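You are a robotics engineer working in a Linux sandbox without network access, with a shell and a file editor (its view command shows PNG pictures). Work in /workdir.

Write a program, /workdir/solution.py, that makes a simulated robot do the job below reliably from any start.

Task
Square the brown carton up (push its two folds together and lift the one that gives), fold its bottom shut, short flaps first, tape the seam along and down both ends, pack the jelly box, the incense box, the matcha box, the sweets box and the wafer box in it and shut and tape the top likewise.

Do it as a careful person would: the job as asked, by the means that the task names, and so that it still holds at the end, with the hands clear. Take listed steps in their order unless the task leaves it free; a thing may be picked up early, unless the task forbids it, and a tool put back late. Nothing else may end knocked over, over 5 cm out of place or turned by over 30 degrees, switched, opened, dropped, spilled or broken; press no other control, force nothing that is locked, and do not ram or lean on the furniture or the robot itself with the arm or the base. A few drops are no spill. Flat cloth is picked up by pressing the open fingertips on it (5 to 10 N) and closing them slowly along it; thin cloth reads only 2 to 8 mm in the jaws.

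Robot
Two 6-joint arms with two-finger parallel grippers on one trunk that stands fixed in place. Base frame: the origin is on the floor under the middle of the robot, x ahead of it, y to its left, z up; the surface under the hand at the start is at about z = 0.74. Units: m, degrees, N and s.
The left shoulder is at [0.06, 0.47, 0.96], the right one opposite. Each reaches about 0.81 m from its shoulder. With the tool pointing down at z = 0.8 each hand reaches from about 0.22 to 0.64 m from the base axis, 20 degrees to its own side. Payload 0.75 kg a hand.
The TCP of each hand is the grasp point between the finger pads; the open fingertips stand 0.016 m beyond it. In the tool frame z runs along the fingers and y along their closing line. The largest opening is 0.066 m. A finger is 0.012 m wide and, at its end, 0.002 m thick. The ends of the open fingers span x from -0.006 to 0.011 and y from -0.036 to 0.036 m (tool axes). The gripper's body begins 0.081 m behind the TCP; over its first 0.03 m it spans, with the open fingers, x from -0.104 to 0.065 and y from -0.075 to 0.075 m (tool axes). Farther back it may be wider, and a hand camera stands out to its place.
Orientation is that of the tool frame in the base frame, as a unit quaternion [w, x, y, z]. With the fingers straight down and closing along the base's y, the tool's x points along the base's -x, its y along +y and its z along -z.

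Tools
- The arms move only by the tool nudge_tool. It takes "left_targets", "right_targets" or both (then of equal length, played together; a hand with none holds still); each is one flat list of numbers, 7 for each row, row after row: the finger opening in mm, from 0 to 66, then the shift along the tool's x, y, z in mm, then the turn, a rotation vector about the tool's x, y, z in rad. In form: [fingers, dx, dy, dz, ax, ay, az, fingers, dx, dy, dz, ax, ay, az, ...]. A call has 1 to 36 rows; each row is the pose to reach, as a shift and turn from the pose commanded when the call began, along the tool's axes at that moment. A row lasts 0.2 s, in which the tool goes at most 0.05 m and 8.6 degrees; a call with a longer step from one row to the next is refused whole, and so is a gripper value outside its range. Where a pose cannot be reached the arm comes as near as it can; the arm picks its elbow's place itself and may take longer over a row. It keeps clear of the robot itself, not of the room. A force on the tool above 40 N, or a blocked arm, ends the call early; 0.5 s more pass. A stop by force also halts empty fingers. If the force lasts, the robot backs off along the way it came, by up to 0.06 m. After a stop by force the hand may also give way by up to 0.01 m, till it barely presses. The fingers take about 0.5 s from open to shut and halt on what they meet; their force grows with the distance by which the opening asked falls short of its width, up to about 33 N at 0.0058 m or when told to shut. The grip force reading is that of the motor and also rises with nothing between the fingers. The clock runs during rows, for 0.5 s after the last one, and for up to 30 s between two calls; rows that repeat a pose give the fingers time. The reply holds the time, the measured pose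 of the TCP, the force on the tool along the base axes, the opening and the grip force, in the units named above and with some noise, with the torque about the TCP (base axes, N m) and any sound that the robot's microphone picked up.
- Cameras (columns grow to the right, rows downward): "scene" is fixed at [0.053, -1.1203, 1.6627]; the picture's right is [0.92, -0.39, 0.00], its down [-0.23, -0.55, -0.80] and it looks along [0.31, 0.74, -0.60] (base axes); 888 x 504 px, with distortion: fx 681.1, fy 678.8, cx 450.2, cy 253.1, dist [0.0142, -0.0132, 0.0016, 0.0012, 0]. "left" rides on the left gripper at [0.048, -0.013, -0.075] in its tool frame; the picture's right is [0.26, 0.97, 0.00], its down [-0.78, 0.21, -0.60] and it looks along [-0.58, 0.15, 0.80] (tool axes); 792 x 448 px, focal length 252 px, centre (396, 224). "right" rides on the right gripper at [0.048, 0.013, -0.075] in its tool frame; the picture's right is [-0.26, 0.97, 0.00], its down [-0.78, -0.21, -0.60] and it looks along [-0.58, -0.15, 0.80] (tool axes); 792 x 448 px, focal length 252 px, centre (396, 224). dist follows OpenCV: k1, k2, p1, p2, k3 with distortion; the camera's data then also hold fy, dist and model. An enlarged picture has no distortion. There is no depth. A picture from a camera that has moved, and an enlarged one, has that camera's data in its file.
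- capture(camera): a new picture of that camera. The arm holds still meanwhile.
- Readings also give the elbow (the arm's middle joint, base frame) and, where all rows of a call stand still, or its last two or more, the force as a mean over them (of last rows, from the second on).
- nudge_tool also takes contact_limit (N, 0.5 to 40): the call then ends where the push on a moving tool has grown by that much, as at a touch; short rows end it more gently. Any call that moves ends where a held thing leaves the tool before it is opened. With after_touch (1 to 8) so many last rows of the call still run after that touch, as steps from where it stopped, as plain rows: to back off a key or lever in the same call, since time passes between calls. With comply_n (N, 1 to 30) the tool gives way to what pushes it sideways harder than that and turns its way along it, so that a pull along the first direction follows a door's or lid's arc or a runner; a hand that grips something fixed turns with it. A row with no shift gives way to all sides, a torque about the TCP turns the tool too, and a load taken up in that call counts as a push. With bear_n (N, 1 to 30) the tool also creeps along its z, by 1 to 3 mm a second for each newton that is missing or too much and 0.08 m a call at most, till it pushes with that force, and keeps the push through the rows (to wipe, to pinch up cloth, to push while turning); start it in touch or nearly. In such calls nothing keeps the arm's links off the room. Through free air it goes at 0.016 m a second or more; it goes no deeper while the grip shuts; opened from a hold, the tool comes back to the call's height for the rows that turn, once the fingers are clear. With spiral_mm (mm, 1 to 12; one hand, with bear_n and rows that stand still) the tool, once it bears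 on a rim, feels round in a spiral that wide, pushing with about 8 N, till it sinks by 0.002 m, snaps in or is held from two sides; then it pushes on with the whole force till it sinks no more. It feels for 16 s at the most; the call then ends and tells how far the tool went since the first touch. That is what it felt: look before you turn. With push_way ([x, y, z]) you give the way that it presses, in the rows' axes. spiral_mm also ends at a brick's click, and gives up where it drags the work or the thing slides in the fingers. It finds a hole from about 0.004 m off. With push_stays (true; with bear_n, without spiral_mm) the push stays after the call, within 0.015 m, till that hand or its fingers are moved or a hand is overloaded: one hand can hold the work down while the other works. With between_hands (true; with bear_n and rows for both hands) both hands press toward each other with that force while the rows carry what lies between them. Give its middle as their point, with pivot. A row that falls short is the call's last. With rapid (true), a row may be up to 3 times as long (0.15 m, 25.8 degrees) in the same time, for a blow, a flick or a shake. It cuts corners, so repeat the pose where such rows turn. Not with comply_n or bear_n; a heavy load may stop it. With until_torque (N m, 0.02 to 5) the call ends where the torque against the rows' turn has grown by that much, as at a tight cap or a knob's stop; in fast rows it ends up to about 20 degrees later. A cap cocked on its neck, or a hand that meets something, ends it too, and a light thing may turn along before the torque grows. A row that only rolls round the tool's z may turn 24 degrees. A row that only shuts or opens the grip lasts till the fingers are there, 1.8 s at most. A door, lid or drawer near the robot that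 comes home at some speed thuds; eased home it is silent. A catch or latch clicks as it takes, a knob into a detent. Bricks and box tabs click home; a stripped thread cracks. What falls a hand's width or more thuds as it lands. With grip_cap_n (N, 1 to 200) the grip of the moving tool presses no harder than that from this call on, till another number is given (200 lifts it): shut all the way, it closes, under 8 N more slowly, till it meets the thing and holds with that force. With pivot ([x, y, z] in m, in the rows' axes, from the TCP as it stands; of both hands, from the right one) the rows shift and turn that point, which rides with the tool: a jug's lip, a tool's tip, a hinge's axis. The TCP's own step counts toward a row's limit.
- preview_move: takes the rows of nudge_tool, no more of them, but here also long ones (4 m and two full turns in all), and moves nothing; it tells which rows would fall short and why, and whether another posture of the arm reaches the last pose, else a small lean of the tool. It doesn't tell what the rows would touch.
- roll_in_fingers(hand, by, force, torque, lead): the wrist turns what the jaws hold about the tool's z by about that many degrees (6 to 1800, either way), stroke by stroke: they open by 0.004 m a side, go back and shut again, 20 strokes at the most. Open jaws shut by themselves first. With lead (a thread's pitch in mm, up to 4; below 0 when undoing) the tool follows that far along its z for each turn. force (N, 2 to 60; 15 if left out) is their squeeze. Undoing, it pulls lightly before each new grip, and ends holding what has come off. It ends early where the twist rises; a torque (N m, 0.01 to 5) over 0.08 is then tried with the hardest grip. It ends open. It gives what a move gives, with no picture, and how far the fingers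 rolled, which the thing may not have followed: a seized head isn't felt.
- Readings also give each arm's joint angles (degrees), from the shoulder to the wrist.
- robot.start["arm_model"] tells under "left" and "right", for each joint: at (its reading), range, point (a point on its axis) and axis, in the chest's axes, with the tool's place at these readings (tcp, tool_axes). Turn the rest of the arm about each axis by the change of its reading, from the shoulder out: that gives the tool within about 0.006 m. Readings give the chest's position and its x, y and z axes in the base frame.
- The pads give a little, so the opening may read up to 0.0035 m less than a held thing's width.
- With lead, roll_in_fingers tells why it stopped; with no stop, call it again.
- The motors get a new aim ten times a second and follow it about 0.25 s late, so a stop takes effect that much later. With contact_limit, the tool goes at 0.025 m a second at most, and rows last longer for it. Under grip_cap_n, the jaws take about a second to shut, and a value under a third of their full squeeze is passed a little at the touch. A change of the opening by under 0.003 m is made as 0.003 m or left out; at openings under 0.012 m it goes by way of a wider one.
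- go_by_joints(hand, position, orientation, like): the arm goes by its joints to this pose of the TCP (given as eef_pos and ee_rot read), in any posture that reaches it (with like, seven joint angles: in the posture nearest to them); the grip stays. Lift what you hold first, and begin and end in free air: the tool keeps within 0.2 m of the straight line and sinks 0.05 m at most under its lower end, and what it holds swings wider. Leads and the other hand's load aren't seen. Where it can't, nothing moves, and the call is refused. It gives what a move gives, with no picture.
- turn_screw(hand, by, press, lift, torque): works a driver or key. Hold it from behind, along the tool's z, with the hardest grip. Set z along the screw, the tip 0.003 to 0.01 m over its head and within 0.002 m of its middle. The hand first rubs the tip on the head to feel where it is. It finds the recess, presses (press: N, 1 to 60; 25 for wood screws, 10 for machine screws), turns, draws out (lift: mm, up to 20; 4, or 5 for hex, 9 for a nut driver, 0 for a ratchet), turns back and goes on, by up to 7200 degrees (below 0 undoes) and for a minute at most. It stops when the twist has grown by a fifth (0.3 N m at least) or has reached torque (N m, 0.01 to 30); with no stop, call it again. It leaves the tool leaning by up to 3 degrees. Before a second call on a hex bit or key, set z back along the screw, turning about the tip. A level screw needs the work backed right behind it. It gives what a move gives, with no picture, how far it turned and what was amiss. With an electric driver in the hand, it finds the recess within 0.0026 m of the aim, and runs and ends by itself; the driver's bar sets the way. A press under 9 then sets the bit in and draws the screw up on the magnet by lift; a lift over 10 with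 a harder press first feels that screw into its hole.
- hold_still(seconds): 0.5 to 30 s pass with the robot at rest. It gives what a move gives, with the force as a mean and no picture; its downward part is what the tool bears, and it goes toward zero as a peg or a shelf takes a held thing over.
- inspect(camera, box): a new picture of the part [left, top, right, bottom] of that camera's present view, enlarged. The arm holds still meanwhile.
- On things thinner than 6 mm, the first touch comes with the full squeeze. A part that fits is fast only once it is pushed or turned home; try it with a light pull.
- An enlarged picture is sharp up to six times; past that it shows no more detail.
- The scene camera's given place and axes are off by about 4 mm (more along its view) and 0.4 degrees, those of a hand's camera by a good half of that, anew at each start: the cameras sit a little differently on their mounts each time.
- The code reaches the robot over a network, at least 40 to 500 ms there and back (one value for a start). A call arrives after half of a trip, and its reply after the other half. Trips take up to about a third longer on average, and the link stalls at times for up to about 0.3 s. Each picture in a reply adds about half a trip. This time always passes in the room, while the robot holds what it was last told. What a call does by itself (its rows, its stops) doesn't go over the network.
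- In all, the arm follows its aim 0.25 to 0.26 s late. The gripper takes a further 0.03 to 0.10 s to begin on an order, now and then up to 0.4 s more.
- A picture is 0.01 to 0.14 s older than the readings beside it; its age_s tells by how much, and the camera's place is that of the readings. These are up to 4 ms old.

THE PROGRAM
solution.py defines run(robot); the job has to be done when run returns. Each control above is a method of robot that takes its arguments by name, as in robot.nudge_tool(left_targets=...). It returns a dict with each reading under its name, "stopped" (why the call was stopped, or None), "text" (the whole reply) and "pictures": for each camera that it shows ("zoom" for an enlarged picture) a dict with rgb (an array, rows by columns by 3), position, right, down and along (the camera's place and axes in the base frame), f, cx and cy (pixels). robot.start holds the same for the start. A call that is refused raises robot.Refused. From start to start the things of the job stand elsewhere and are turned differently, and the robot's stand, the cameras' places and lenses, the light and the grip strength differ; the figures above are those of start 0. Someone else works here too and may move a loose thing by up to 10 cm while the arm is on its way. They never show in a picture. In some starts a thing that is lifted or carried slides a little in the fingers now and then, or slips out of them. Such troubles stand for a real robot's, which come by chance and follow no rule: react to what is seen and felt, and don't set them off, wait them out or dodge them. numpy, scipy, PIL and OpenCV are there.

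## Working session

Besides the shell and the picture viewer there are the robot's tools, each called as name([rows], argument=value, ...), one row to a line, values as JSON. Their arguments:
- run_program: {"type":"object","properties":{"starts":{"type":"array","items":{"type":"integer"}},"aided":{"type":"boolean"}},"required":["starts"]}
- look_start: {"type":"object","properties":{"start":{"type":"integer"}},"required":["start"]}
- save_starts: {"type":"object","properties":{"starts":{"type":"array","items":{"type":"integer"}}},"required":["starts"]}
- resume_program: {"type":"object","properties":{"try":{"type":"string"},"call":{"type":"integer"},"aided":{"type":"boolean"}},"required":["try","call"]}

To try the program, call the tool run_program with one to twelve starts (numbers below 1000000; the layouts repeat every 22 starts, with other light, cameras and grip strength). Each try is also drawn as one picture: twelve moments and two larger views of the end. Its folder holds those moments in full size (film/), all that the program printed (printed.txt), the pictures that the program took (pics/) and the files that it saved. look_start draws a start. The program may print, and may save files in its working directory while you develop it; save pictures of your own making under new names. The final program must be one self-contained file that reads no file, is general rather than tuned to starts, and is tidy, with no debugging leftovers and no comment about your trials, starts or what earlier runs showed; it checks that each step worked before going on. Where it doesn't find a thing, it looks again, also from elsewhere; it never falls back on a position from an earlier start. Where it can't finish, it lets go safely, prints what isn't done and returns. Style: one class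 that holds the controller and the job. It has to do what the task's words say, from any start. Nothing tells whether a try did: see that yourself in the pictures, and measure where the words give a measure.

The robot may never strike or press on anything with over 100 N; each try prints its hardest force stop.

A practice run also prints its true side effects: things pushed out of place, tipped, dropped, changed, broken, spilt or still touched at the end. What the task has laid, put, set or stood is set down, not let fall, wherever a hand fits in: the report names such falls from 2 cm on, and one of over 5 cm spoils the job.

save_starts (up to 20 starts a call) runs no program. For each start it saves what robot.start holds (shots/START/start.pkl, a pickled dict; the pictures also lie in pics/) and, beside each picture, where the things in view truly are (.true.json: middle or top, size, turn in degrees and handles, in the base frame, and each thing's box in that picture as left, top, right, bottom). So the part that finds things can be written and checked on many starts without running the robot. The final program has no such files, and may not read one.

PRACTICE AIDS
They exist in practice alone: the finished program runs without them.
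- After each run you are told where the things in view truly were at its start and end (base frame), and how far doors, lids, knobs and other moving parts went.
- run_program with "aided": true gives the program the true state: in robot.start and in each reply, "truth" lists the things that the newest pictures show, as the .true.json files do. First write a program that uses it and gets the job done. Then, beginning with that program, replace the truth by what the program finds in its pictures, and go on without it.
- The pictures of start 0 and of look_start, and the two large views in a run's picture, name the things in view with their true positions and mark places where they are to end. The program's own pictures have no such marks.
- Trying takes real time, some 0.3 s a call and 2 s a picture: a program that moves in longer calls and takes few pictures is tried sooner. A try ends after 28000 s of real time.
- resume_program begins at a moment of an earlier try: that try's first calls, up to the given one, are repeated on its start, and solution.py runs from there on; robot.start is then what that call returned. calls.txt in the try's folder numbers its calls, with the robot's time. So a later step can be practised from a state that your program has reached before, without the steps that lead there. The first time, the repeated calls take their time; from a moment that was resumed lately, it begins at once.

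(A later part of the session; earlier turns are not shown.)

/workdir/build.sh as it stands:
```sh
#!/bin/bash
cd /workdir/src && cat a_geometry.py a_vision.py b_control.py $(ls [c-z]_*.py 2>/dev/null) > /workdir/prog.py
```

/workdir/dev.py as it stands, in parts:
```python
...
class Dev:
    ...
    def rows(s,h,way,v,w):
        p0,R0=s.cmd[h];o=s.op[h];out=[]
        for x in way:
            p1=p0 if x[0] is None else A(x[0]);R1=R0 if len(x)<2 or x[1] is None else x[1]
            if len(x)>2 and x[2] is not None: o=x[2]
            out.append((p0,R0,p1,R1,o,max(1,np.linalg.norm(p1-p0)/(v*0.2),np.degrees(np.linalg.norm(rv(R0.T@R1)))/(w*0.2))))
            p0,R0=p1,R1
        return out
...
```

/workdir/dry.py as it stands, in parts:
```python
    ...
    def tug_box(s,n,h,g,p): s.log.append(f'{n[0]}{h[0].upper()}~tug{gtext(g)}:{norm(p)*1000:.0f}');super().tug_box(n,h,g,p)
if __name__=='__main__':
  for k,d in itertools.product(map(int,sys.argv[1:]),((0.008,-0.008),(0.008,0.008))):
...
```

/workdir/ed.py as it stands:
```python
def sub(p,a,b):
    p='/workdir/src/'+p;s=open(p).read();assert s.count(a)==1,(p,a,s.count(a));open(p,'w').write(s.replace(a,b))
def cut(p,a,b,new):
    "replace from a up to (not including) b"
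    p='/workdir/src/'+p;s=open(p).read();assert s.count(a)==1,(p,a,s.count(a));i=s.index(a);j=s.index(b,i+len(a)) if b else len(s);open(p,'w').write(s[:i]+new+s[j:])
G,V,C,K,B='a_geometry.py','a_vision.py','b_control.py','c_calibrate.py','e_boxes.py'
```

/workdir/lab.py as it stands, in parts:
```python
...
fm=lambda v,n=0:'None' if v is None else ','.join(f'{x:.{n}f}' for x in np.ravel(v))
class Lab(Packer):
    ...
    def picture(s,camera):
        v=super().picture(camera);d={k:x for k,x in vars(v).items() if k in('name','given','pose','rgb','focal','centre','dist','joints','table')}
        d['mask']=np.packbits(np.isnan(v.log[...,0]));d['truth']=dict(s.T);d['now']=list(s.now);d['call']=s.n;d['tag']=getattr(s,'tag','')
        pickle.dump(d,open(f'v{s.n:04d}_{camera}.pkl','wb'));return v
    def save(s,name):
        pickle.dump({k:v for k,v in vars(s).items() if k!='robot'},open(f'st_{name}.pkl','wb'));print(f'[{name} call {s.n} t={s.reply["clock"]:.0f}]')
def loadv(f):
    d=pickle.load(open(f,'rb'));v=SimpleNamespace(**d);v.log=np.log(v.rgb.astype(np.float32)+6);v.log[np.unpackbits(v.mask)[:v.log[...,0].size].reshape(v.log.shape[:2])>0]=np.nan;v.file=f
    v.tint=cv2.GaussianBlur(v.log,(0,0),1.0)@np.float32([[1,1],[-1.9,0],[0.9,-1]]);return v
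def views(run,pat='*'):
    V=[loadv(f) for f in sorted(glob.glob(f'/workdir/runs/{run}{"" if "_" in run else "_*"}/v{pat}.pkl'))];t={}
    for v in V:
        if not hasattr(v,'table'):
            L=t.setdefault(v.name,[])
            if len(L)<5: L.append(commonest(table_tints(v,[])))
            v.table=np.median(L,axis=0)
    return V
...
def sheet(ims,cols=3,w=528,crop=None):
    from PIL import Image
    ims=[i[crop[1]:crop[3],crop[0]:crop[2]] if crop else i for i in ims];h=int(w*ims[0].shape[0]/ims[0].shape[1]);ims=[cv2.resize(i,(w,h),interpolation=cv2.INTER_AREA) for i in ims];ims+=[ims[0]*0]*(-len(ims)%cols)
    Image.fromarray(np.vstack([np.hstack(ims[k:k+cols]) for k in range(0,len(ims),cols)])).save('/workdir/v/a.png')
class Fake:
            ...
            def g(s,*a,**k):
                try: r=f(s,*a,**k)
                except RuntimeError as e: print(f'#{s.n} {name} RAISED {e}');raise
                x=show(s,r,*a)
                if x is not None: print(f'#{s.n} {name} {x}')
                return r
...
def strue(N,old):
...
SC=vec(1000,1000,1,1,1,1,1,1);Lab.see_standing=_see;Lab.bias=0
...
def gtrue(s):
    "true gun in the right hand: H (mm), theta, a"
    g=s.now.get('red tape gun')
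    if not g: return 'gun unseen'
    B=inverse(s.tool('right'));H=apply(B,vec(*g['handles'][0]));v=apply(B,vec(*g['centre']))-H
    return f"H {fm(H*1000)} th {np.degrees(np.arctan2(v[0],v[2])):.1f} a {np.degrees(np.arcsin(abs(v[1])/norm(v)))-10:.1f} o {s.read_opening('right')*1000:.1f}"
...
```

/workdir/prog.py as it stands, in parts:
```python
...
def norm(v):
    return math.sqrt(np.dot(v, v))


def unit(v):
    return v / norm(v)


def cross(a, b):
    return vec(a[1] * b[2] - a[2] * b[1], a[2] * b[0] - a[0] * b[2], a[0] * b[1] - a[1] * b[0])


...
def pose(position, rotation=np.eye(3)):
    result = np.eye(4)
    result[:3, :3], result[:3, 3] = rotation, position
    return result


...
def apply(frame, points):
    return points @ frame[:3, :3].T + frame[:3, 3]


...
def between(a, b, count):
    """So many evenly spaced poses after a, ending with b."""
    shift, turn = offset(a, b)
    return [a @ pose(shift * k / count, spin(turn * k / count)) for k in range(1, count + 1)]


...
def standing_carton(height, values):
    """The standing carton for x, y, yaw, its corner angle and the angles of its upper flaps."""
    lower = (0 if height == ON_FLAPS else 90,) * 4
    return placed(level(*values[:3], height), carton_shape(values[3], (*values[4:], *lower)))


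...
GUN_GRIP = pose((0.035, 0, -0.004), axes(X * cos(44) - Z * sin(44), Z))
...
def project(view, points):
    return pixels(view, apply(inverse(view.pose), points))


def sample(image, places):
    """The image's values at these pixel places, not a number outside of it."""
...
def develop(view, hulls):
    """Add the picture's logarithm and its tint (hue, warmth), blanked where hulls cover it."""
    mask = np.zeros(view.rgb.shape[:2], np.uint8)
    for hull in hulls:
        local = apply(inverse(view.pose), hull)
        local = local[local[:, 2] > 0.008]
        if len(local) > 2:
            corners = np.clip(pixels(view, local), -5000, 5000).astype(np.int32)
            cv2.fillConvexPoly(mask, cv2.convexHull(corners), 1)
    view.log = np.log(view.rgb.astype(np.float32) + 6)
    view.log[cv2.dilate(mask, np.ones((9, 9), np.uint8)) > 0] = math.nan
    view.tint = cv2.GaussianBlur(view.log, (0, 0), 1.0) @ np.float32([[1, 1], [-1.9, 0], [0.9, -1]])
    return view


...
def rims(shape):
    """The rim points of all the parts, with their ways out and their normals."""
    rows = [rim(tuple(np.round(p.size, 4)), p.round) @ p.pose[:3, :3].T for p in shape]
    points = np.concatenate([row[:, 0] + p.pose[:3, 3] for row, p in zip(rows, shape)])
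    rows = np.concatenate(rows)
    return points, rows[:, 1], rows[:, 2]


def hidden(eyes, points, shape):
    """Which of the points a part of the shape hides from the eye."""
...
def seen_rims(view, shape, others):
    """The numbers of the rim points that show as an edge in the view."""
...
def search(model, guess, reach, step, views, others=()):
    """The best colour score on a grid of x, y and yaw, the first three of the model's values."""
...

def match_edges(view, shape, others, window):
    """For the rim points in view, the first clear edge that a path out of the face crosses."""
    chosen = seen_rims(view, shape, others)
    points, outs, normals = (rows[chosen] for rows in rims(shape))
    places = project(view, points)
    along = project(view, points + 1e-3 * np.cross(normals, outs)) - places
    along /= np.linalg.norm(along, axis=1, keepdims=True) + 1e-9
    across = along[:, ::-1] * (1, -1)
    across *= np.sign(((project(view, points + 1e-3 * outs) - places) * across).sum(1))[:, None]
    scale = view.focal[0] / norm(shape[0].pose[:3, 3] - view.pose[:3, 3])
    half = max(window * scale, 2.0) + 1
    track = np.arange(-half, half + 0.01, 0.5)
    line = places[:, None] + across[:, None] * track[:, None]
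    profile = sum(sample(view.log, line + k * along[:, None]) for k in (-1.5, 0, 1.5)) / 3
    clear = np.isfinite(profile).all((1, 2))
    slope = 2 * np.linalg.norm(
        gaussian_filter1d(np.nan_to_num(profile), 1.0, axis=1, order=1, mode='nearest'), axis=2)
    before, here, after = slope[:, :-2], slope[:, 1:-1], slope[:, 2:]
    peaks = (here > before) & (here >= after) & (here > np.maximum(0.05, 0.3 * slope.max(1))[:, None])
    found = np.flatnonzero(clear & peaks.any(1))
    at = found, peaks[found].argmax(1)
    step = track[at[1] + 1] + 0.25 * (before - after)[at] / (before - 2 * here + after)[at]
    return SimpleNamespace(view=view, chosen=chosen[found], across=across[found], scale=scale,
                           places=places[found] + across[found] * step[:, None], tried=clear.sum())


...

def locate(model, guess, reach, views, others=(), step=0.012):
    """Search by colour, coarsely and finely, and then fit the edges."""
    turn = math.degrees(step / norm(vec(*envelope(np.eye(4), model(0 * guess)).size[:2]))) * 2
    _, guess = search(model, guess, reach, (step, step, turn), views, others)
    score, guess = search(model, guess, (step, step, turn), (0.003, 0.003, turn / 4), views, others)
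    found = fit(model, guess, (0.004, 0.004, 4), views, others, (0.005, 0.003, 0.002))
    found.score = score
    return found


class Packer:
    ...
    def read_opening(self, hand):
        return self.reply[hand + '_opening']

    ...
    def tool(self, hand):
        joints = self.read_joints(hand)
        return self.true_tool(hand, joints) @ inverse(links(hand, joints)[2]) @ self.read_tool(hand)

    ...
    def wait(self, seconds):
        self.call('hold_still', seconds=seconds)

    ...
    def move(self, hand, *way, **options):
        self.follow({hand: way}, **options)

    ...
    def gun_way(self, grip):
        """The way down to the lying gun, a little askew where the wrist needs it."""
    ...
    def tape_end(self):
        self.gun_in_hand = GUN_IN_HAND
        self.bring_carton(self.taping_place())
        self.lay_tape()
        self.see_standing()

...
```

```bash
cd /workdir
head -8 runs/076*/printed.txt | cut -c1-260; tail -9 runs/076*/calls.txt; python -c "
from lab import *
V=[v for v in views('076') if v.call>587]
for v in V: print(v.call,v.truth['red tape gun'])
from PIL import Image
import glob
F=sorted(glob.glob('runs/076*/film/*'));print(F[-4:])
sheet([v.rgb for v in V]+[cv2.resize(np.array(Image.open(f).convert('RGB')),(792,448)) for f in F[-2:]],2,700)"
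```

```text
#387 true 354,-2,-90,92,1,0,-1,0 err -1,2,0,0,-2,1,-0,1
#398 true 357,-4,-92,92,-32,0,-32,0 err -1,1,-0,1,-2,-4,5,0
#417 see_packed wafer -26,-7,-27 yaw -2 tilt 7 e-1,-0,-0 tilt7 | mid 357,-4,794 yaw 87.5 +v tilt 1 w 88 bt=-32 fb=89 ft=-32 rb=90 est 357,-4,-92,92,-32,0,-32,0
#433 see_packed wafer -89,-4,-25 yaw 1 tilt 1 e-2,1,0 tilt1 | mid 356,-0,794 yaw 86.2 +v tilt 1 w 88 bt=-32 fb=89 ft=-32 rb=90 est 357,-4,-92,92,-32,0,-32,0
#450 see_packed matcha 28,-6,-25 yaw -1 tilt 8 e-1,4,1 tilt8; wafer -89,-4,-25 yaw 1 tilt 1 e-2,9,-0 tilt1 | mid 356,-0,794 yaw 86.2 +v tilt 1 w 88 bt=-32 fb=89 ft=-32 rb=90 est 357,-4,-92,92,-32,0,-32,0
#466 see_packed matcha 47,-5,-25 yaw 2 tilt 1 e-2,2,0 tilt1; wafer -89,-4,-25 yaw 1 tilt 1 e-2,1,0 tilt1 | mid 355,-0,794 yaw 86.5 +v tilt 1 w 88 bb=89 bt=-32 ft=-31 rb=90 est 357,-4,-92,92,-32,0,-32,0
not seen matcha
not seen wafer
593 1527.4 s capture
594 1528.8 s nudge_tool
595 1529.1 s capture
596 1531.4 s nudge_tool
597 1531.7 s capture
598 1533.6 s nudge_tool
599 1535.2 s nudge_tool
600 1537.0 s hold_still
601 1541.0 s nudge_tool
593 {'name': 'red tape gun', 'centre': [0.452, -0.561, 0.769], 'size': [0.307, 0.125, 0.058], 'yaw': 1.0, 'tilt': 0, 'foot_top_z': [0.74, 0.798], 'handles': [[0.359, -0.58, 0.769]]}
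595 {'name': 'red tape gun', 'centre': [0.452, -0.561, 0.769], 'size': [0.307, 0.125, 0.058], 'yaw': 1.0, 'tilt': 0, 'foot_top_z': [0.74, 0.798], 'handles': [[0.359, -0.58, 0.769]]}
597 {'name': 'red tape gun', 'centre': [0.452, -0.561, 0.769], 'size': [0.307, 0.125, 0.058], 'yaw': 1.0, 'tilt': 0, 'foot_top_z': [0.74, 0.798], 'handles': [[0.359, -0.58, 0.769]]}
['runs/076_start0/film/08_1301s.png', 'runs/076_start0/film/09_1371s.png', 'runs/076_start0/film/10_1525s.png', 'runs/076_start0/film/11_1541s.png']
```

View /workdir/v/a.png

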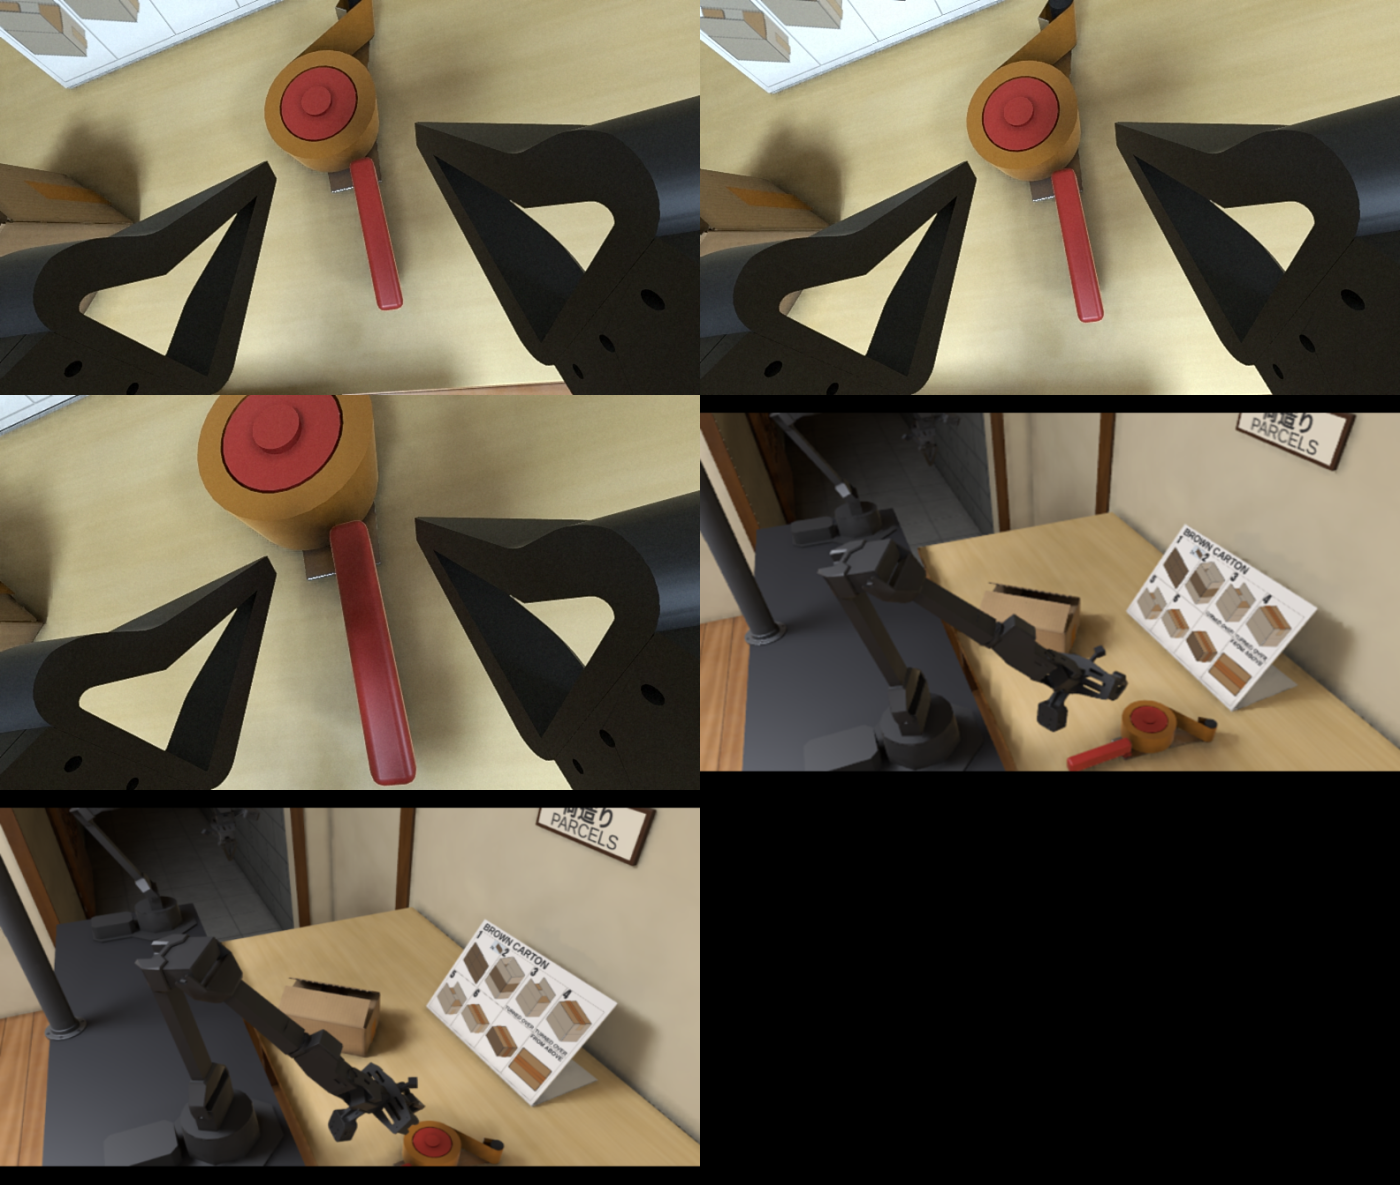

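```bash
cd /workdir && cat > solution.py <<'EOF'
import sys;sys.path.insert(0,'/workdir')
from lab import *
class L(Lab):
    def call(s,c,**a):
        r=super().call(c,**a)
        if s.n>594: g=s.now.get('red tape gun');print(s.n,c,f"o {s.read_opening('right')*1000:.1f} gf {s.reply['right_grip_force']} F {fm(s.reply['right_ft_force'])} tcp {fm(s.tool('right')[:3,3]*1000)}",g and (g['handles'],g['yaw'],g['tilt']),gtrue(s))
        return r
    def check_gun(s):
        s.save('grip');s.picture('right')
        way=s.gun_way(GUN_GRIP)
        for T in between(way[2],way[1],3)+between(way[1],way[0],4):
            s.move('right',T,speed=.06);s.picture('right')
        raise RuntimeError('end')
def run(robot):
    s=L(robot,'076:shut2');s.cheat=1
    try:
        s.tape_end()
    except (RuntimeError,TimeoutError) as e: print('FAILED',e);s.wait(1);s.picture('right')
EOF
```

```text
(no output)
```

resume_program(try="076_start0", call=572, aided=true)

```text
start 0: the program ran to its end; ended at 1551 s after 45 calls; force stops 0; side effects: gift gun is still touched; picture: runs/077_start0/film.png
truly, at the start (base frame, m): brown carton middle [0.373, -0.259, 0.742], turned -17.0 degrees; jelly box middle [0.39, 0.201, 0.756], turned -97.0 degrees; brown carton inside top [0.36, -0.301, 0.818], turned -17.0 degrees; incense box middle [0.49, 0.07, 0.754], turned -10.0 degrees; matcha box middle [0.4, -0.028, 0.759], turned 94.0 degrees; sweets box middle [0.314, 0.076, 0.756], turned -152.0 degrees; wafer box middle [0.543, 0.2, 0.758], turned -148.0 degrees; brown carton front bottom flap middle [0.347, -0.344, 0.742], turned to 0.0 degrees (shut 90.0, open 0.0); brown carton left bottom flap middle [0.315, -0.33, 0.748], turned to 0.0 degrees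 (shut 90.0, open 0.0); brown carton back bottom flap middle [0.491, -0.386, 0.751], turned to 0.0 degrees (shut 90.0, open 0.0); brown carton left wall middle [0.339, -0.249, 0.748], turned to 2.0 degrees (shut 90.0, open 0.0); brown carton back wall middle [0.516, -0.301, 0.751], turned to 178.0 degrees (shut 90.0, open 0.0); brown carton right bottom flap middle [0.526, -0.393, 0.744], turned to -0.0 degrees (shut 90.0, open 0.0); red tape gun middle [0.445, -0.561, 0.769], turned 0.0 degrees; brown carton left top flap middle [0.363, -0.167, 0.748], turned to 0.0 degrees (shut 90.0, open 0.0); brown carton front top flap middle [0.398, -0.173, 0.742], turned to 0.0 degrees (shut 90.0, open 0.0)
truly, at the end (base frame, m): brown carton middle [0.34, -0.204, 0.792], turned 140.0 degrees; matcha box middle [0.451, -0.198, 0.767], turned -128.0 degrees; sweets box middle [0.386, -0.144, 0.793], turned -130.0 degrees; red tape gun middle [0.45, -0.56, 0.887], turned 2.0 degrees; brown carton left wall middle [0.472, -0.215, 0.793], turned to 87.4 degrees (shut 90.0, open 0.0); brown carton left top flap middle [0.442, -0.192, 0.841], turned to 88.8 degrees (shut 90.0, open 0.0); brown carton front top flap middle [0.359, -0.181, 0.866], turned to 53.0 degrees (shut 90.0, open 0.0); leaflet middle [0.772, -0.35, 0.873], turned -87.0 degrees
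truly, parts that move: brown carton front bottom flap turns from 90 (shut) to 0 (open) degrees: 0 at the start, 0 to 89.4 on the way, 89.3 at the end; brown carton left bottom flap turns from 90 (shut) to 0 (open) degrees: 0 at the start, 0 to 89.7 on the way, 89.7 at the end; brown carton back bottom flap turns from 90 (shut) to 0 (open) degrees: 0 at the start, 0 to 89.3 on the way, 89.3 at the end; brown carton left wall turns from 90 (shut) to 0 (open) degrees: 2 at the start, 2 to 87.5 on the way, 87.4 at the end; brown carton back wall turns from 90 (shut) to 0 (open) degrees: 178 at the start, 92.5 to 178 on the way, 92.6 at the end; brown carton right bottom flap turns from 90 (shut) to 0 (open) degrees: -0 at the start, -0 to 89.7 on the way, 89.7 at the end; brown carton left top flap turns from 90 (shut) to 0 (open) degrees: 0 at the start, 0 to 130.5 on the way, 88.8 at the end; brown carton front top flap turns from 90 (shut) to 0 (open) degrees: 0 at the start, -59.7 to 90.5 on the way, 53 at the end
95,-577,765 ([[0.359, -0.58, 0.769]], 1.0, 0) H -22,2,-29 th 44.1 a -0.1 o 65.8
599 nudge_tool o 21.7 gf 32.9 F -7,3,7 tcp 396,-577,765 ([[0.359, -0.578, 0.769]], 1.0, 0) H -23,0,-30 th 44.0 a -0.8 o 21.7
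600 hold_still o 21.7 gf 33.2 F -6,1,6 tcp 396,-577,765 ([[0.36, -0.579, 0.769]], 1.0, 0) H -22,1,-29 th 44.0 a -0.1 o 21.7
[grip call 600 t=1537]
601 capture o 21.7 gf 33.2 F -6,1,6 tcp 396,-577,765 ([[0.36, -0.579, 0.769]], 1.0, 0) H -22,1,-29 th 44.0 a -0.1 o 21.7
602 nudge_tool o 21.7 gf 33.0 F 5,-3,-18 tcp 391,-575,774 ([[0.355, -0.577, 0.781]], 1.0, 3) H -21,1,-30 th 42.1 a 0.2 o 21.7
603 capture o 21.7 gf 33.0 F 5,-3,-18 tcp 391,-575,774 ([[0.355, -0.577, 0.781]], 1.0, 3) H -21,1,-30 th 42.7 a 0.2 o 21.7
604 nudge_tool o 21.7 gf 32.6 F 5,-2,-16 tcp 391,-575,791 ([[0.356, -0.577, 0.801]], 2.0, 8) H -18,1,-32 th 37.2 a 0.3 o 21.7
605 capture o 21.7 gf 32.6 F 5,-2,-16 tcp 391,-575,791 ([[0.356, -0.577, 0.801]], 2.0, 8) H -18,1,-32 th 37.2 a 0.3 o 21.7
606 nudge_tool o 21.7 gf 32.7 F 6,-4,-15 tcp 391,-576,808 ([[0.357, -0.578, 0.817]], 2.0, 8) H -18,1,-31 th 37.9 a 0.3 o 21.7
607 capture o 21.7 gf 32.7 F 6,-4,-15 tcp 391,-576,808 ([[0.356, -0.578, 0.817]], 2.0, 8) H -19,1,-31 th 38.0 a 0.2 o 21.7
608 nudge_tool o 21.7 gf 33.0 F 5,-2,-15 tcp 391,-575,828 ([[0.356, -0.578, 0.838]], 2.0, 8) H -18,1,-32 th 37.3 a 0.2 o 21.7
609 capture o 21.7 gf 33.0 F 5,-2,-15 tcp 391,-575,828 ([[0.356, -0.578, 0.838]], 2.0, 8) H -18,1,-32 th 37.3 a 0.3 o 21.7
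610 nudge_tool o 21.7 gf 33.4 F 0,-1,-12 tcp 392,-577,849 ([[0.357, -0.579, 0.858]], 1.0, 8) H -19,1,-31 th 37.9 a -0.1 o 21.7
611 capture o 21.7 gf 33.4 F 0,-1,-12 tcp 392,-577,849 ([[0.357, -0.579, 0.858]], 2.0, 8) H -19,1,-31 th 37.9 a 0.5 o 21.7
612 nudge_tool o 21.7 gf 33.4 F 1,-2,-12 tcp 392,-577,869 ([[0.358, -0.579, 0.878]], 1.0, 7) H -18,1,-31 th 37.6 a 0.4 o 21.7
613 capture o 21.7 gf 33.4 F 1,-2,-12 tcp 392,-577,869 ([[0.358, -0.579, 0.879]], 2.0, 7) H -17,1,-32 th 37.6 a 0.4 o 21.7
614 nudge_tool o 21.7 gf 33.5 F 1,-1,-11 tcp 392,-577,889 ([[0.358, -0.579, 0.898]], 1.0, 7) H -18,1,-31 th 37.5 a 0.3 o 21.7
615 capture o 21.7 gf 33.5 F 1,-1,-11 tcp 392,-577,889 ([[0.358, -0.579, 0.898]], 2.0, 7) H -18,1,-31 th 37.5 a 0.3 o 21.7
#615 take_gun RAISED end
FAILED end
616 hold_still o 21.7 gf 32.7 F 2,-2,-10 tcp 393,-578,890 ([[0.358, -0.58, 0.899]], 2.0, 7) H -18,1,-31 th 37.5 a 0.4 o 21.7
617 capture o 21.7 gf 32.7 F 2,-2,-10 tcp 393,-578,890 ([[0.358, -0.58, 0.899]], 2.0, 7) H -18,1,-31 th 37.5 a 0.4 o 21.7
```

```bash
cd /workdir
python -c "
from lab import *
V=[v for v in views('075') if v.call in(317,337,340,353)]+[v for v in views('077') if v.call in(617,)]+[v for v in views('076') if v.call in(572,)]
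sheet([v.rgb for v in V],2,792)"
```

```text
(no output)
```

View /workdir/v/a.png

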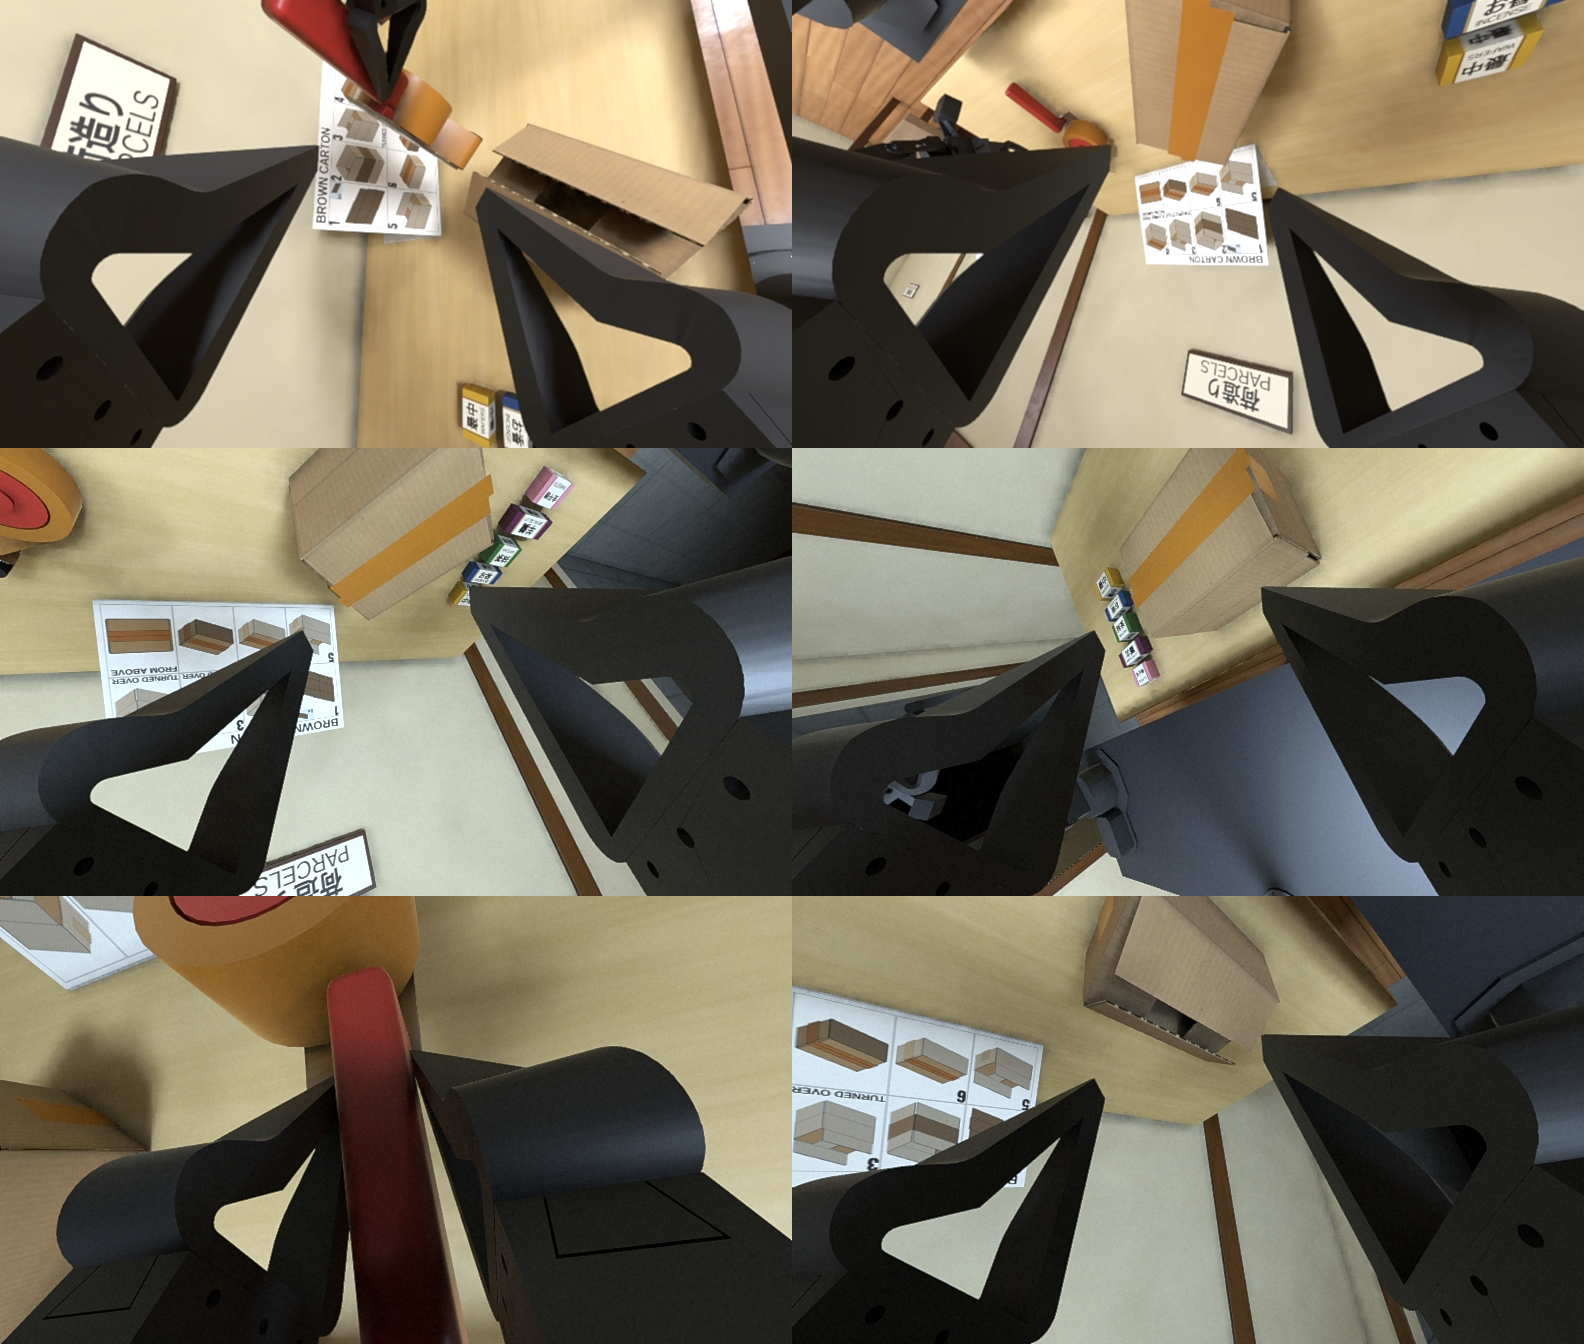

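```bash
cd /workdir && cat > /tmp/e.py <<'EOF'
import sys;sys.path.insert(0,'/workdir')
from ed import *
cut(V,"def match_edges(view","    scale = view.focal[0]",'''def rims_in_picture(view, shape, others):
    """The numbers of the rim points in view, their places and the ways out of their faces."""
    chosen = seen_rims(view, shape, others)
    points, outs, normals = (rows[chosen] for rows in rims(shape))
    places = project(view, points)
    along = project(view, points + 1e-3 * np.cross(normals, outs)) - places
    across = along[:, ::-1] * (1, -1) / (np.linalg.norm(along, axis=1, keepdims=True) + 1e-9)
    across *= np.sign(((project(view, points + 1e-3 * outs) - places) * across).sum(1))[:, None]
    return chosen, places, across


def edge_support(views, shape, others):
    """How many more of the rim points lie on an edge of their own direction than do not."""
    support = 0.0
    for view in views:
        _, places, across = rims_in_picture(view, shape, others)
        if len(places):
            slopes = [np.linalg.norm(sample(view.soft, places + way) - sample(view.soft, places - way),
                                     axis=1) / 2 for way in (across, across[:, ::-1] * (1, -1))]
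            support += np.nansum(np.clip((slopes[0] - 1.5 * slopes[1]) / 0.04, 0, 1) - 0.4)
    return support


def match_edges(view, shape, others, window):
    """For the rim points in view, the first clear edge that a path out of the face crosses."""
    chosen, places, across = rims_in_picture(view, shape, others)
    along = across[:, ::-1] * (1, -1)
''')
sub(V,"    view.tint = cv2.GaussianBlur(view.log, (0, 0), 1.0) @ np.float32","    view.soft = cv2.GaussianBlur(view.log, (0, 0), 1.0)\n    view.tint = view.soft @ np.float32")
sub(V,"def locate(model",'''def scan(model, guess, index, trials, views, others):
    """The guess with one of its values changed to the trial that the edges support best."""
    options = np.tile(guess, (len(trials) + 1, 1))
    options[1:, index] = trials
    supports = [edge_support(views, model(option), others) for option in options]
    return options[np.argmax(supports + 3 * np.exp(-((options[:, index] - guess[index]) / 10) ** 2))]


def locate(model''')
EOF
python /tmp/e.py && ./build.sh && sed -i 's/    v.tint=cv2.GaussianBlur(v.log,(0,0),1.0)@/    v.soft=cv2.GaussianBlur(v.log,(0,0),1.0);v.tint=v.soft@/' lab.py && cat > t.py <<'EOF'
from lab import *
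def pairs(*runs):
    for r in runs:
        V=[v for v in views(r) if isinstance(v.tag,dict)]
        for a,b in zip(V[::2],V[1::2]):
            t=strue({k:b.truth[k] for k in set(a.now+b.now)},b.tag['before'])
            if t is not None: yield r,[a,b],np.where(np.isnan(t),b.tag['before'],t),b.tag
if __name__=='__main__':
  for r,W,t,tag in pairs('072','075','076'):
    m=functools.partial(standing_carton,tag['height']);t0=time.time();O=tag['others']
    o=[]
    for k in range(4,8):
        g=t.copy();S=[]
        A=np.arange(-45,101,2.5)
        for a in A: g[k]=a;S.append(edge_support(W,m(g),O))
        S=np.array(S);near=np.abs(A-t[k])<9;o.append(f'{t[k]:.0f}>{A[S.argmax()]:.0f}({S[near].max()-S[~near].max():.0f})')
    t1=time.time();sc,g=search(m,t+np.r_[.05,-.04,17,[0]*5],(.12,.12,45),(.012,.012,6),W,O);t2=time.time()
    g2=t.copy();g2[4:]=0 if t[4]>20 else (52,88,52,88);sc2,g2=search(m,g2+np.r_[.05,-.04,17,[0]*5],(.12,.12,45),(.012,.012,6),W,O)
    print(r,W[1].call,f'{edge_support(W,m(t),O):.0f}',*o,f'| {sc:.2f}',fm((g-t)[:3]*SC[:3]),f'wrong flaps {sc2:.2f}',fm((g2-t)[:3]*SC[:3]),f'{t1-t0:.1f}s {t2-t1:.1f}s')
EOF
cp t.py pr.py; python t.py
```

```text
072 235 145 -1>0(20) 0>0(9) 0>-5(22) 0>-2(24) | 0.58 2,-4,-1 wrong flaps 0.72 74,8,53 1.8s 0.3s
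072 247 150 -1>0(43) 0>5(21) 0>2(15) 0>-2(22) | 0.46 2,-4,-1 wrong flaps 0.55 2,-16,11 1.8s 0.3s
072 259 152 -1>0(26) 78>80(16) 0>-2(7) 77>78(12) | 0.63 2,-4,5 wrong flaps 0.67 14,-4,17 1.8s 0.3s
072 285 81 53>48(15) 88>90(7) 52>-40(-16) 88>90(1) | 0.88 2,-4,-1 wrong flaps 0.38 14,-28,53 1.7s 0.3s
072 301 98 52>52(17) 89>92(5) 51>55(11) 89>90(7) | 0.71 2,-4,-1 wrong flaps 0.27 -10,-64,23 1.7s 0.3s
075 301 104 52>52(27) 89>92(8) 51>55(15) 89>90(6) | 0.66 2,-4,-1 wrong flaps 0.30 2,-4,-1 1.8s 0.3s
075 340 39 88>52(-18) 90>88(2) 88>88(20) 90>100(-0) | 0.48 2,-4,-1 wrong flaps 0.14 -22,-4,11 1.9s 0.3s
075 353 77 88>88(7) 90>88(5) 88>88(3) 90>100(-0) | 0.69 2,-4,-1 wrong flaps 0.18 2,-4,-1 1.8s 0.3s
075 373 126 1>0(32) 0>2(16) -1>-38(-1) 0>-8(4) | 0.80 2,-4,-1 wrong flaps 0.66 2,-4,-1 1.9s 0.3s
075 387 125 1>0(48) 0>-8(2) -1>-8(6) 0>-10(-1) | 0.74 2,-4,-1 wrong flaps 0.67 2,-16,-1 1.9s 0.3s
075 398 81 -34>-38(2) 0>-5(9) -31>40(-1) 0>0(3) | 0.57 2,-4,5 wrong flaps 0.62 86,8,-25 1.8s 0.3s
076 387 122 1>2(48) 0>-8(5) -1>-5(13) 0>-8(1) | 0.78 2,-4,-1 wrong flaps 0.66 2,-4,-1 1.9s 0.3s
076 398 124 -32>-35(0) 0>-5(14) -32>-40(2) 0>0(8) | 0.57 74,8,-13 wrong flaps 0.55 74,20,-25 1.8s 0.3s
076 535 76 -31>48(-11) 0>2(18) -33>-38(5) 0>-8(6) | 0.49 86,-4,-7 wrong flaps 0.66 146,-16,-1 1.8s 0.3s
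076 547 56 -31>98(-31) 77>78(24) -32>92(-31) 77>88(-1) | 0.60 2,-4,-1 wrong flaps 0.75 38,-4,-1 2.0s 0.3s
076 572 90 53>48(5) 89>88(8) 52>58(4) 89>85(7) | 0.93 2,-4,-1 wrong flaps 0.42 2,-4,-1 1.8s 0.2s
076 587 108 53>55(35) 89>90(7) 52>70(-7) 89>82(4) | 0.80 2,-4,-1 wrong flaps 0.47 38,20,29 1.9s 0.3s
```

```bash
cd /workdir && cat > t.py <<'EOF'
from pr import *
ims=[]
for r,W,t,tag in pairs('072','076'):
    if W[1].call not in(547,535,285): continue
    sh=standing_carton(tag['height'],t)
    for v in W:
        _,places,across=rims_in_picture(v,sh,tag['others'])
        sl=[np.linalg.norm(sample(v.soft,places+w)-sample(v.soft,places-w),axis=1)/2 for w in(across,across[:,::-1]*(1,-1))]
        s=np.clip((sl[0]-1.5*sl[1])/.04,0,1);c=project(v,vec(*t[:2],tag['height']+.03));x0=int(np.clip(c[0]-180,0,432));im=cv2.resize(v.rgb[:250,x0:x0+360],None,fx=2,fy=2,interpolation=cv2.INTER_CUBIC)
        for p,k in zip(places,s):
            if np.isfinite(k): cv2.circle(im,(int((p[0]-x0)*2),int(p[1]*2)),1,(0,0,255) if k>.4 else (255,0,0),-1)
        ims.append(im)
sheet(ims,2,720)
EOF
python t.py
```

```text
(no output)
```

View /workdir/v/a.png

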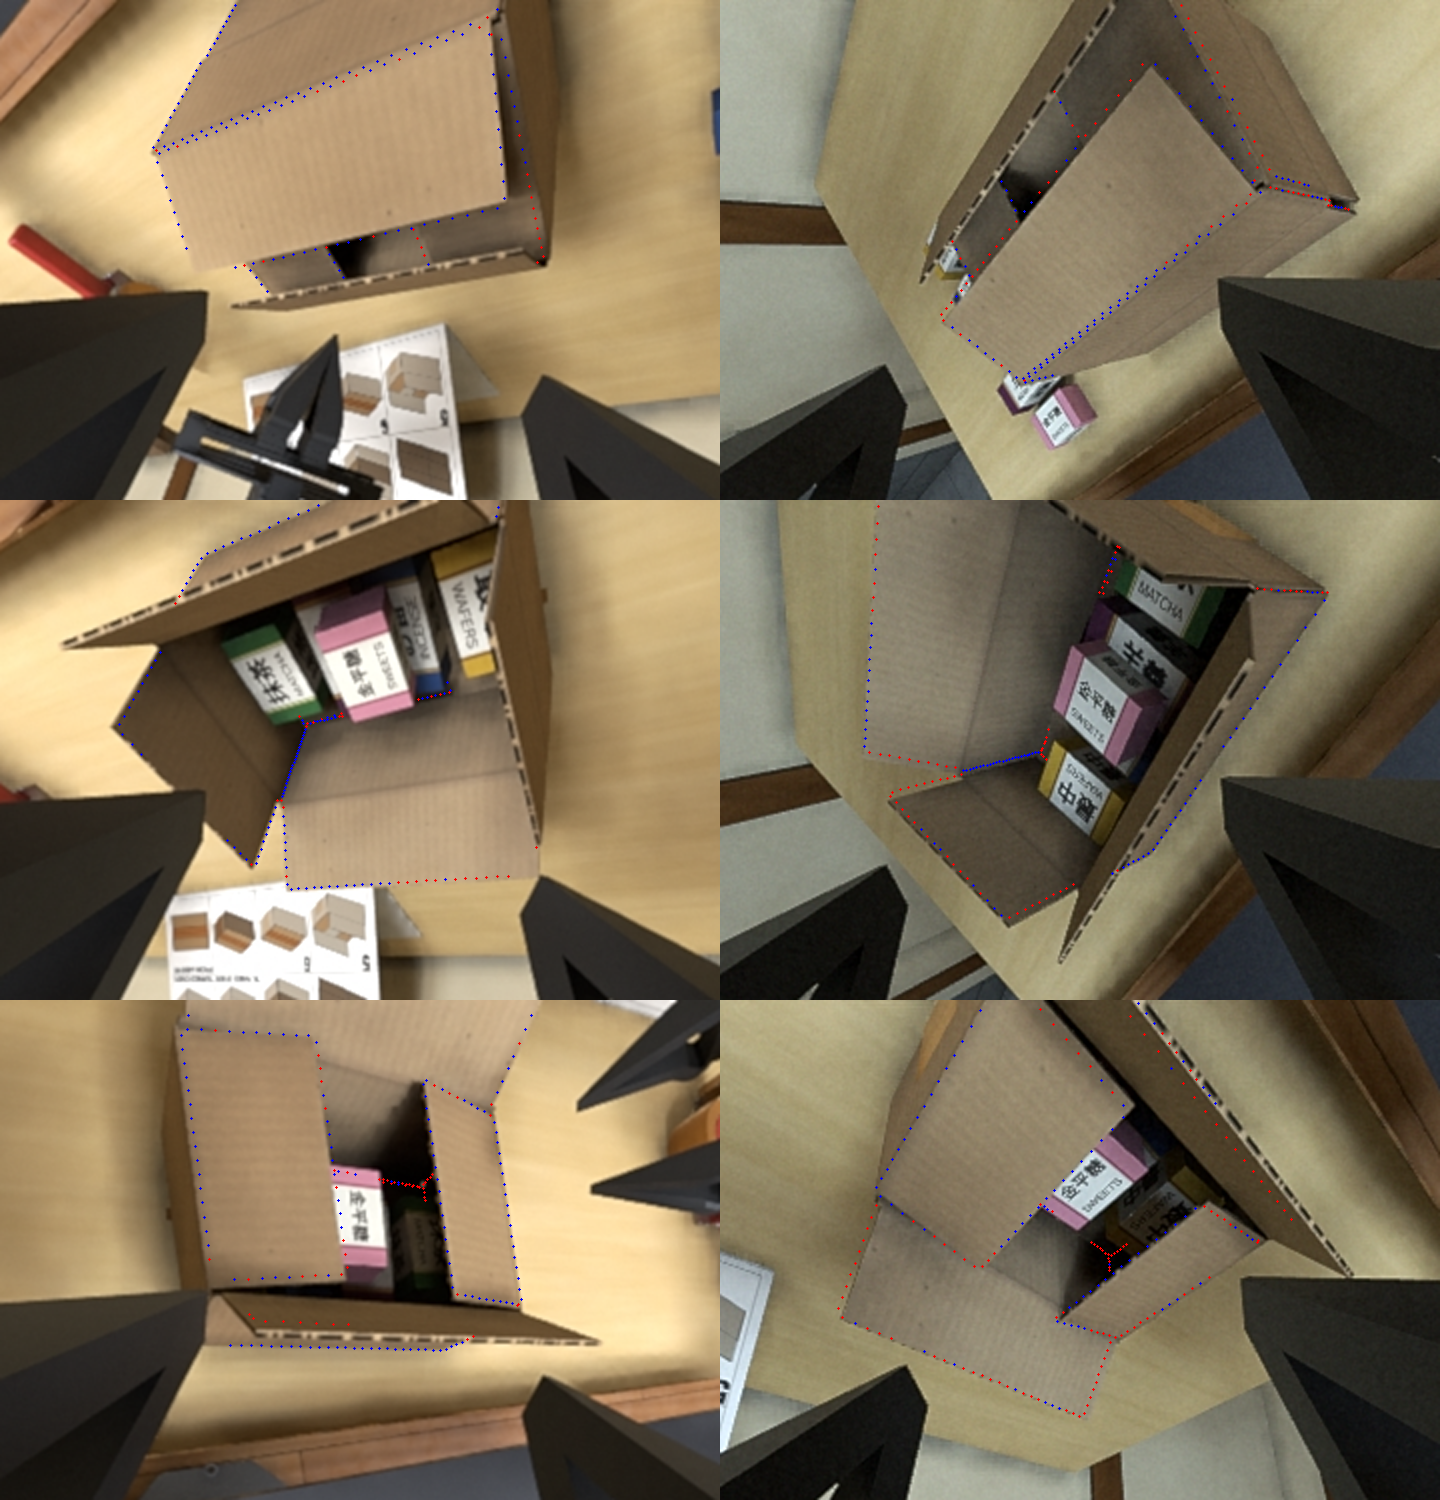

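```bash
cd /workdir && cat > t.py <<'EOF'
from pr import *
def line_maps(view):
    log=np.nan_to_num(view.log);k=np.arange(-7,8.);x,y=np.meshgrid(k,k);R=[]
    for angle in range(0,180,15):
        along,across=x*cos(angle)+y*sin(angle),y*cos(angle)-x*sin(angle)
        kernel=across*np.exp(-0.5*((along/3)**2+(across/1.0)**2));kernel/=(kernel*across).sum()
        R.append(np.linalg.norm(cv2.filter2D(log,-1,kernel.astype(np.float32)),axis=2))
    R=np.array(R);top=R.max(0);blank=cv2.dilate(np.isnan(view.log[...,0]).astype(np.uint8),np.ones((7,7),np.uint8))>0
    noise=np.percentile(top[~blank],30);view.noise=noise
    strength=np.clip((top-1.5*noise-0.006)/0.02,0,1)*(top>0.7*cv2.dilate(top,np.ones((3,3),np.uint8)))
    view.strength=strength
    best=R.argmax(0);M=np.array([strength*((best-k+1)%12<3) for k in range(12)],np.float32)
    view.maps={}
    for n in(3,7):
        m=np.array([cv2.dilate(a,np.ones((n,n),np.uint8)) for a in M])-(0.35 if n==3 else .4);m[:,blank]=0;m[:,[0,-1]]=0;m[:,:,[0,-1]]=0;view.maps[n]=m
def sheet_edges(view,p,others,free):
    L,W,_=p.size;rows=[((t,s*W/2,0),X) for s in(1,-1) for t in np.arange(-L/2+.005,L/2,.008)]+[((s*L/2,t,0),Y) for s in(1,-1) for t in np.arange(-W/2+.005,W/2,.008)]
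    rows=np.array(rows);P=apply(p.pose,rows[:,0]);D=rows[:,1]@p.pose[:3,:3].T
    keep=np.ones(len(P),bool) if free is None else (P-p.pose[:3,3])@free>-0.036
    eye=view.pose[:3,3];keep&=~hidden(eye,P+0.008*unit(eye-p.pose[:3,3]),others)
    return P[keep],D[keep]
def support(view,P,D,n=3):
    a=project(view,P);d=project(view,P+1e-3*D)-a;k=np.round(np.degrees(np.arctan2(d[...,1],d[...,0]))/15).astype(int)%12
    w=np.minimum(np.linalg.norm(d,axis=-1)*2,1)
    return (w*view.maps[n][k,np.clip(a[...,1].astype(int),0,447),np.clip(a[...,0].astype(int),0,791)]).sum(-1)
def flap_support(W,sh,k,O):
    p=sh[k];up=p.pose[:3,1]*np.sign((p.pose[:3,3]-sh[k-4].pose[:3,3]-.047*Z)@p.pose[:3,1])
    return sum(support(v,*sheet_edges(v,p,sh[:k]+sh[k+1:]+O,up)) for v in W)
if __name__=='__main__':
  ims=[]
  for r,W,t,tag in pairs('072','075','076'):
    m=functools.partial(standing_carton,tag['height']);t0=time.time();O=tag['others']
    for v in W: line_maps(v)
    if W[1].call in(547,): ims+=[np.dstack([v.strength*255]*3).astype(np.uint8) for v in W]
    o=[];t1=time.time()
    for k in range(4,8):
        g=t.copy();S=[]
        A=np.arange(-45,101,2.)
        for a in A: g[k]=a;S.append(flap_support(W,m(g),k,O))
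        S=np.array(S);near=np.abs(A-t[k])<9;o.append(f'{t[k]:.0f}>{A[S.argmax()]:.0f}({S[near].max():.0f}/{S[~near].max():.0f})')
    print(r,W[1].call,*o,fm([v.noise for v in W],3),f'{t1-t0:.1f}s {time.time()-t1:.1f}s')
  sheet(ims,2,792)
EOF
cp t.py lm.py; python t.py
```

```text
072 235 -1>-1(36/15) 0>3(16/7) 0>1(35/16) 0>-3(31/8) 0.005,0.008 1.3s 0.5s
072 247 -1>-1(36/14) 0>1(36/5) 0>1(30/23) 0>-3(34/6) 0.005,0.009 1.2s 0.5s
072 259 -1>-1(32/20) 78>79(23/8) 0>3(37/20) 77>77(21/5) 0.005,0.011 1.1s 0.5s
072 285 53>47(40/36) 88>87(5/4) 52>53(44/5) 88>-11(3/3) 0.006,0.009 1.1s 0.5s
072 301 52>51(38/9) 89>89(8/6) 51>53(44/17) 89>89(10/4) 0.004,0.007 1.1s 0.6s
075 301 52>51(41/12) 89>91(7/4) 51>53(47/16) 89>89(11/5) 0.006,0.006 1.1s 0.6s
075 340 88>51(-2/20) 90>25(2/7) 88>47(5/18) 90>95(3/1) 0.006,0.008 1.1s 0.6s
075 353 88>-23(-1/12) 90>-13(1/2) 88>71(3/29) 90>91(7/2) 0.005,0.009 1.1s 0.6s
075 373 1>-1(43/14) 0>1(32/1) -1>-3(28/21) 0>-3(18/18) 0.006,0.011 1.2s 0.5s
075 387 1>-1(43/10) 0>1(34/4) -1>-3(38/19) 0>-1(13/6) 0.005,0.009 1.1s 0.6s
075 398 -34>-37(25/17) 0>-1(30/11) -31>81(16/19) 0>-3(25/12) 0.007,0.010 1.2s 0.5s
076 387 1>-3(44/14) 0>1(35/4) -1>-1(41/17) 0>1(15/10) 0.005,0.010 1.1s 0.5s
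076 398 -32>-33(24/15) 0>-1(30/10) -32>-27(24/18) 0>-1(27/10) 0.007,0.010 1.0s 0.5s
076 535 -31>-33(49/16) 0>1(28/9) -33>-31(23/19) 0>-3(34/14) 0.006,0.011 1.2s 0.5s
076 547 -31>-35(40/15) 77>77(30/7) -32>-29(19/14) 77>77(21/13) 0.007,0.010 1.1s 0.5s
076 572 53>41(31/33) 89>89(8/1) 52>53(48/14) 89>91(2/-2) 0.005,0.009 1.1s 0.5s
076 587 53>53(45/9) 89>91(17/10) 52>53(45/13) 89>93(7/6) 0.005,0.007 1.1s 0.6s
```

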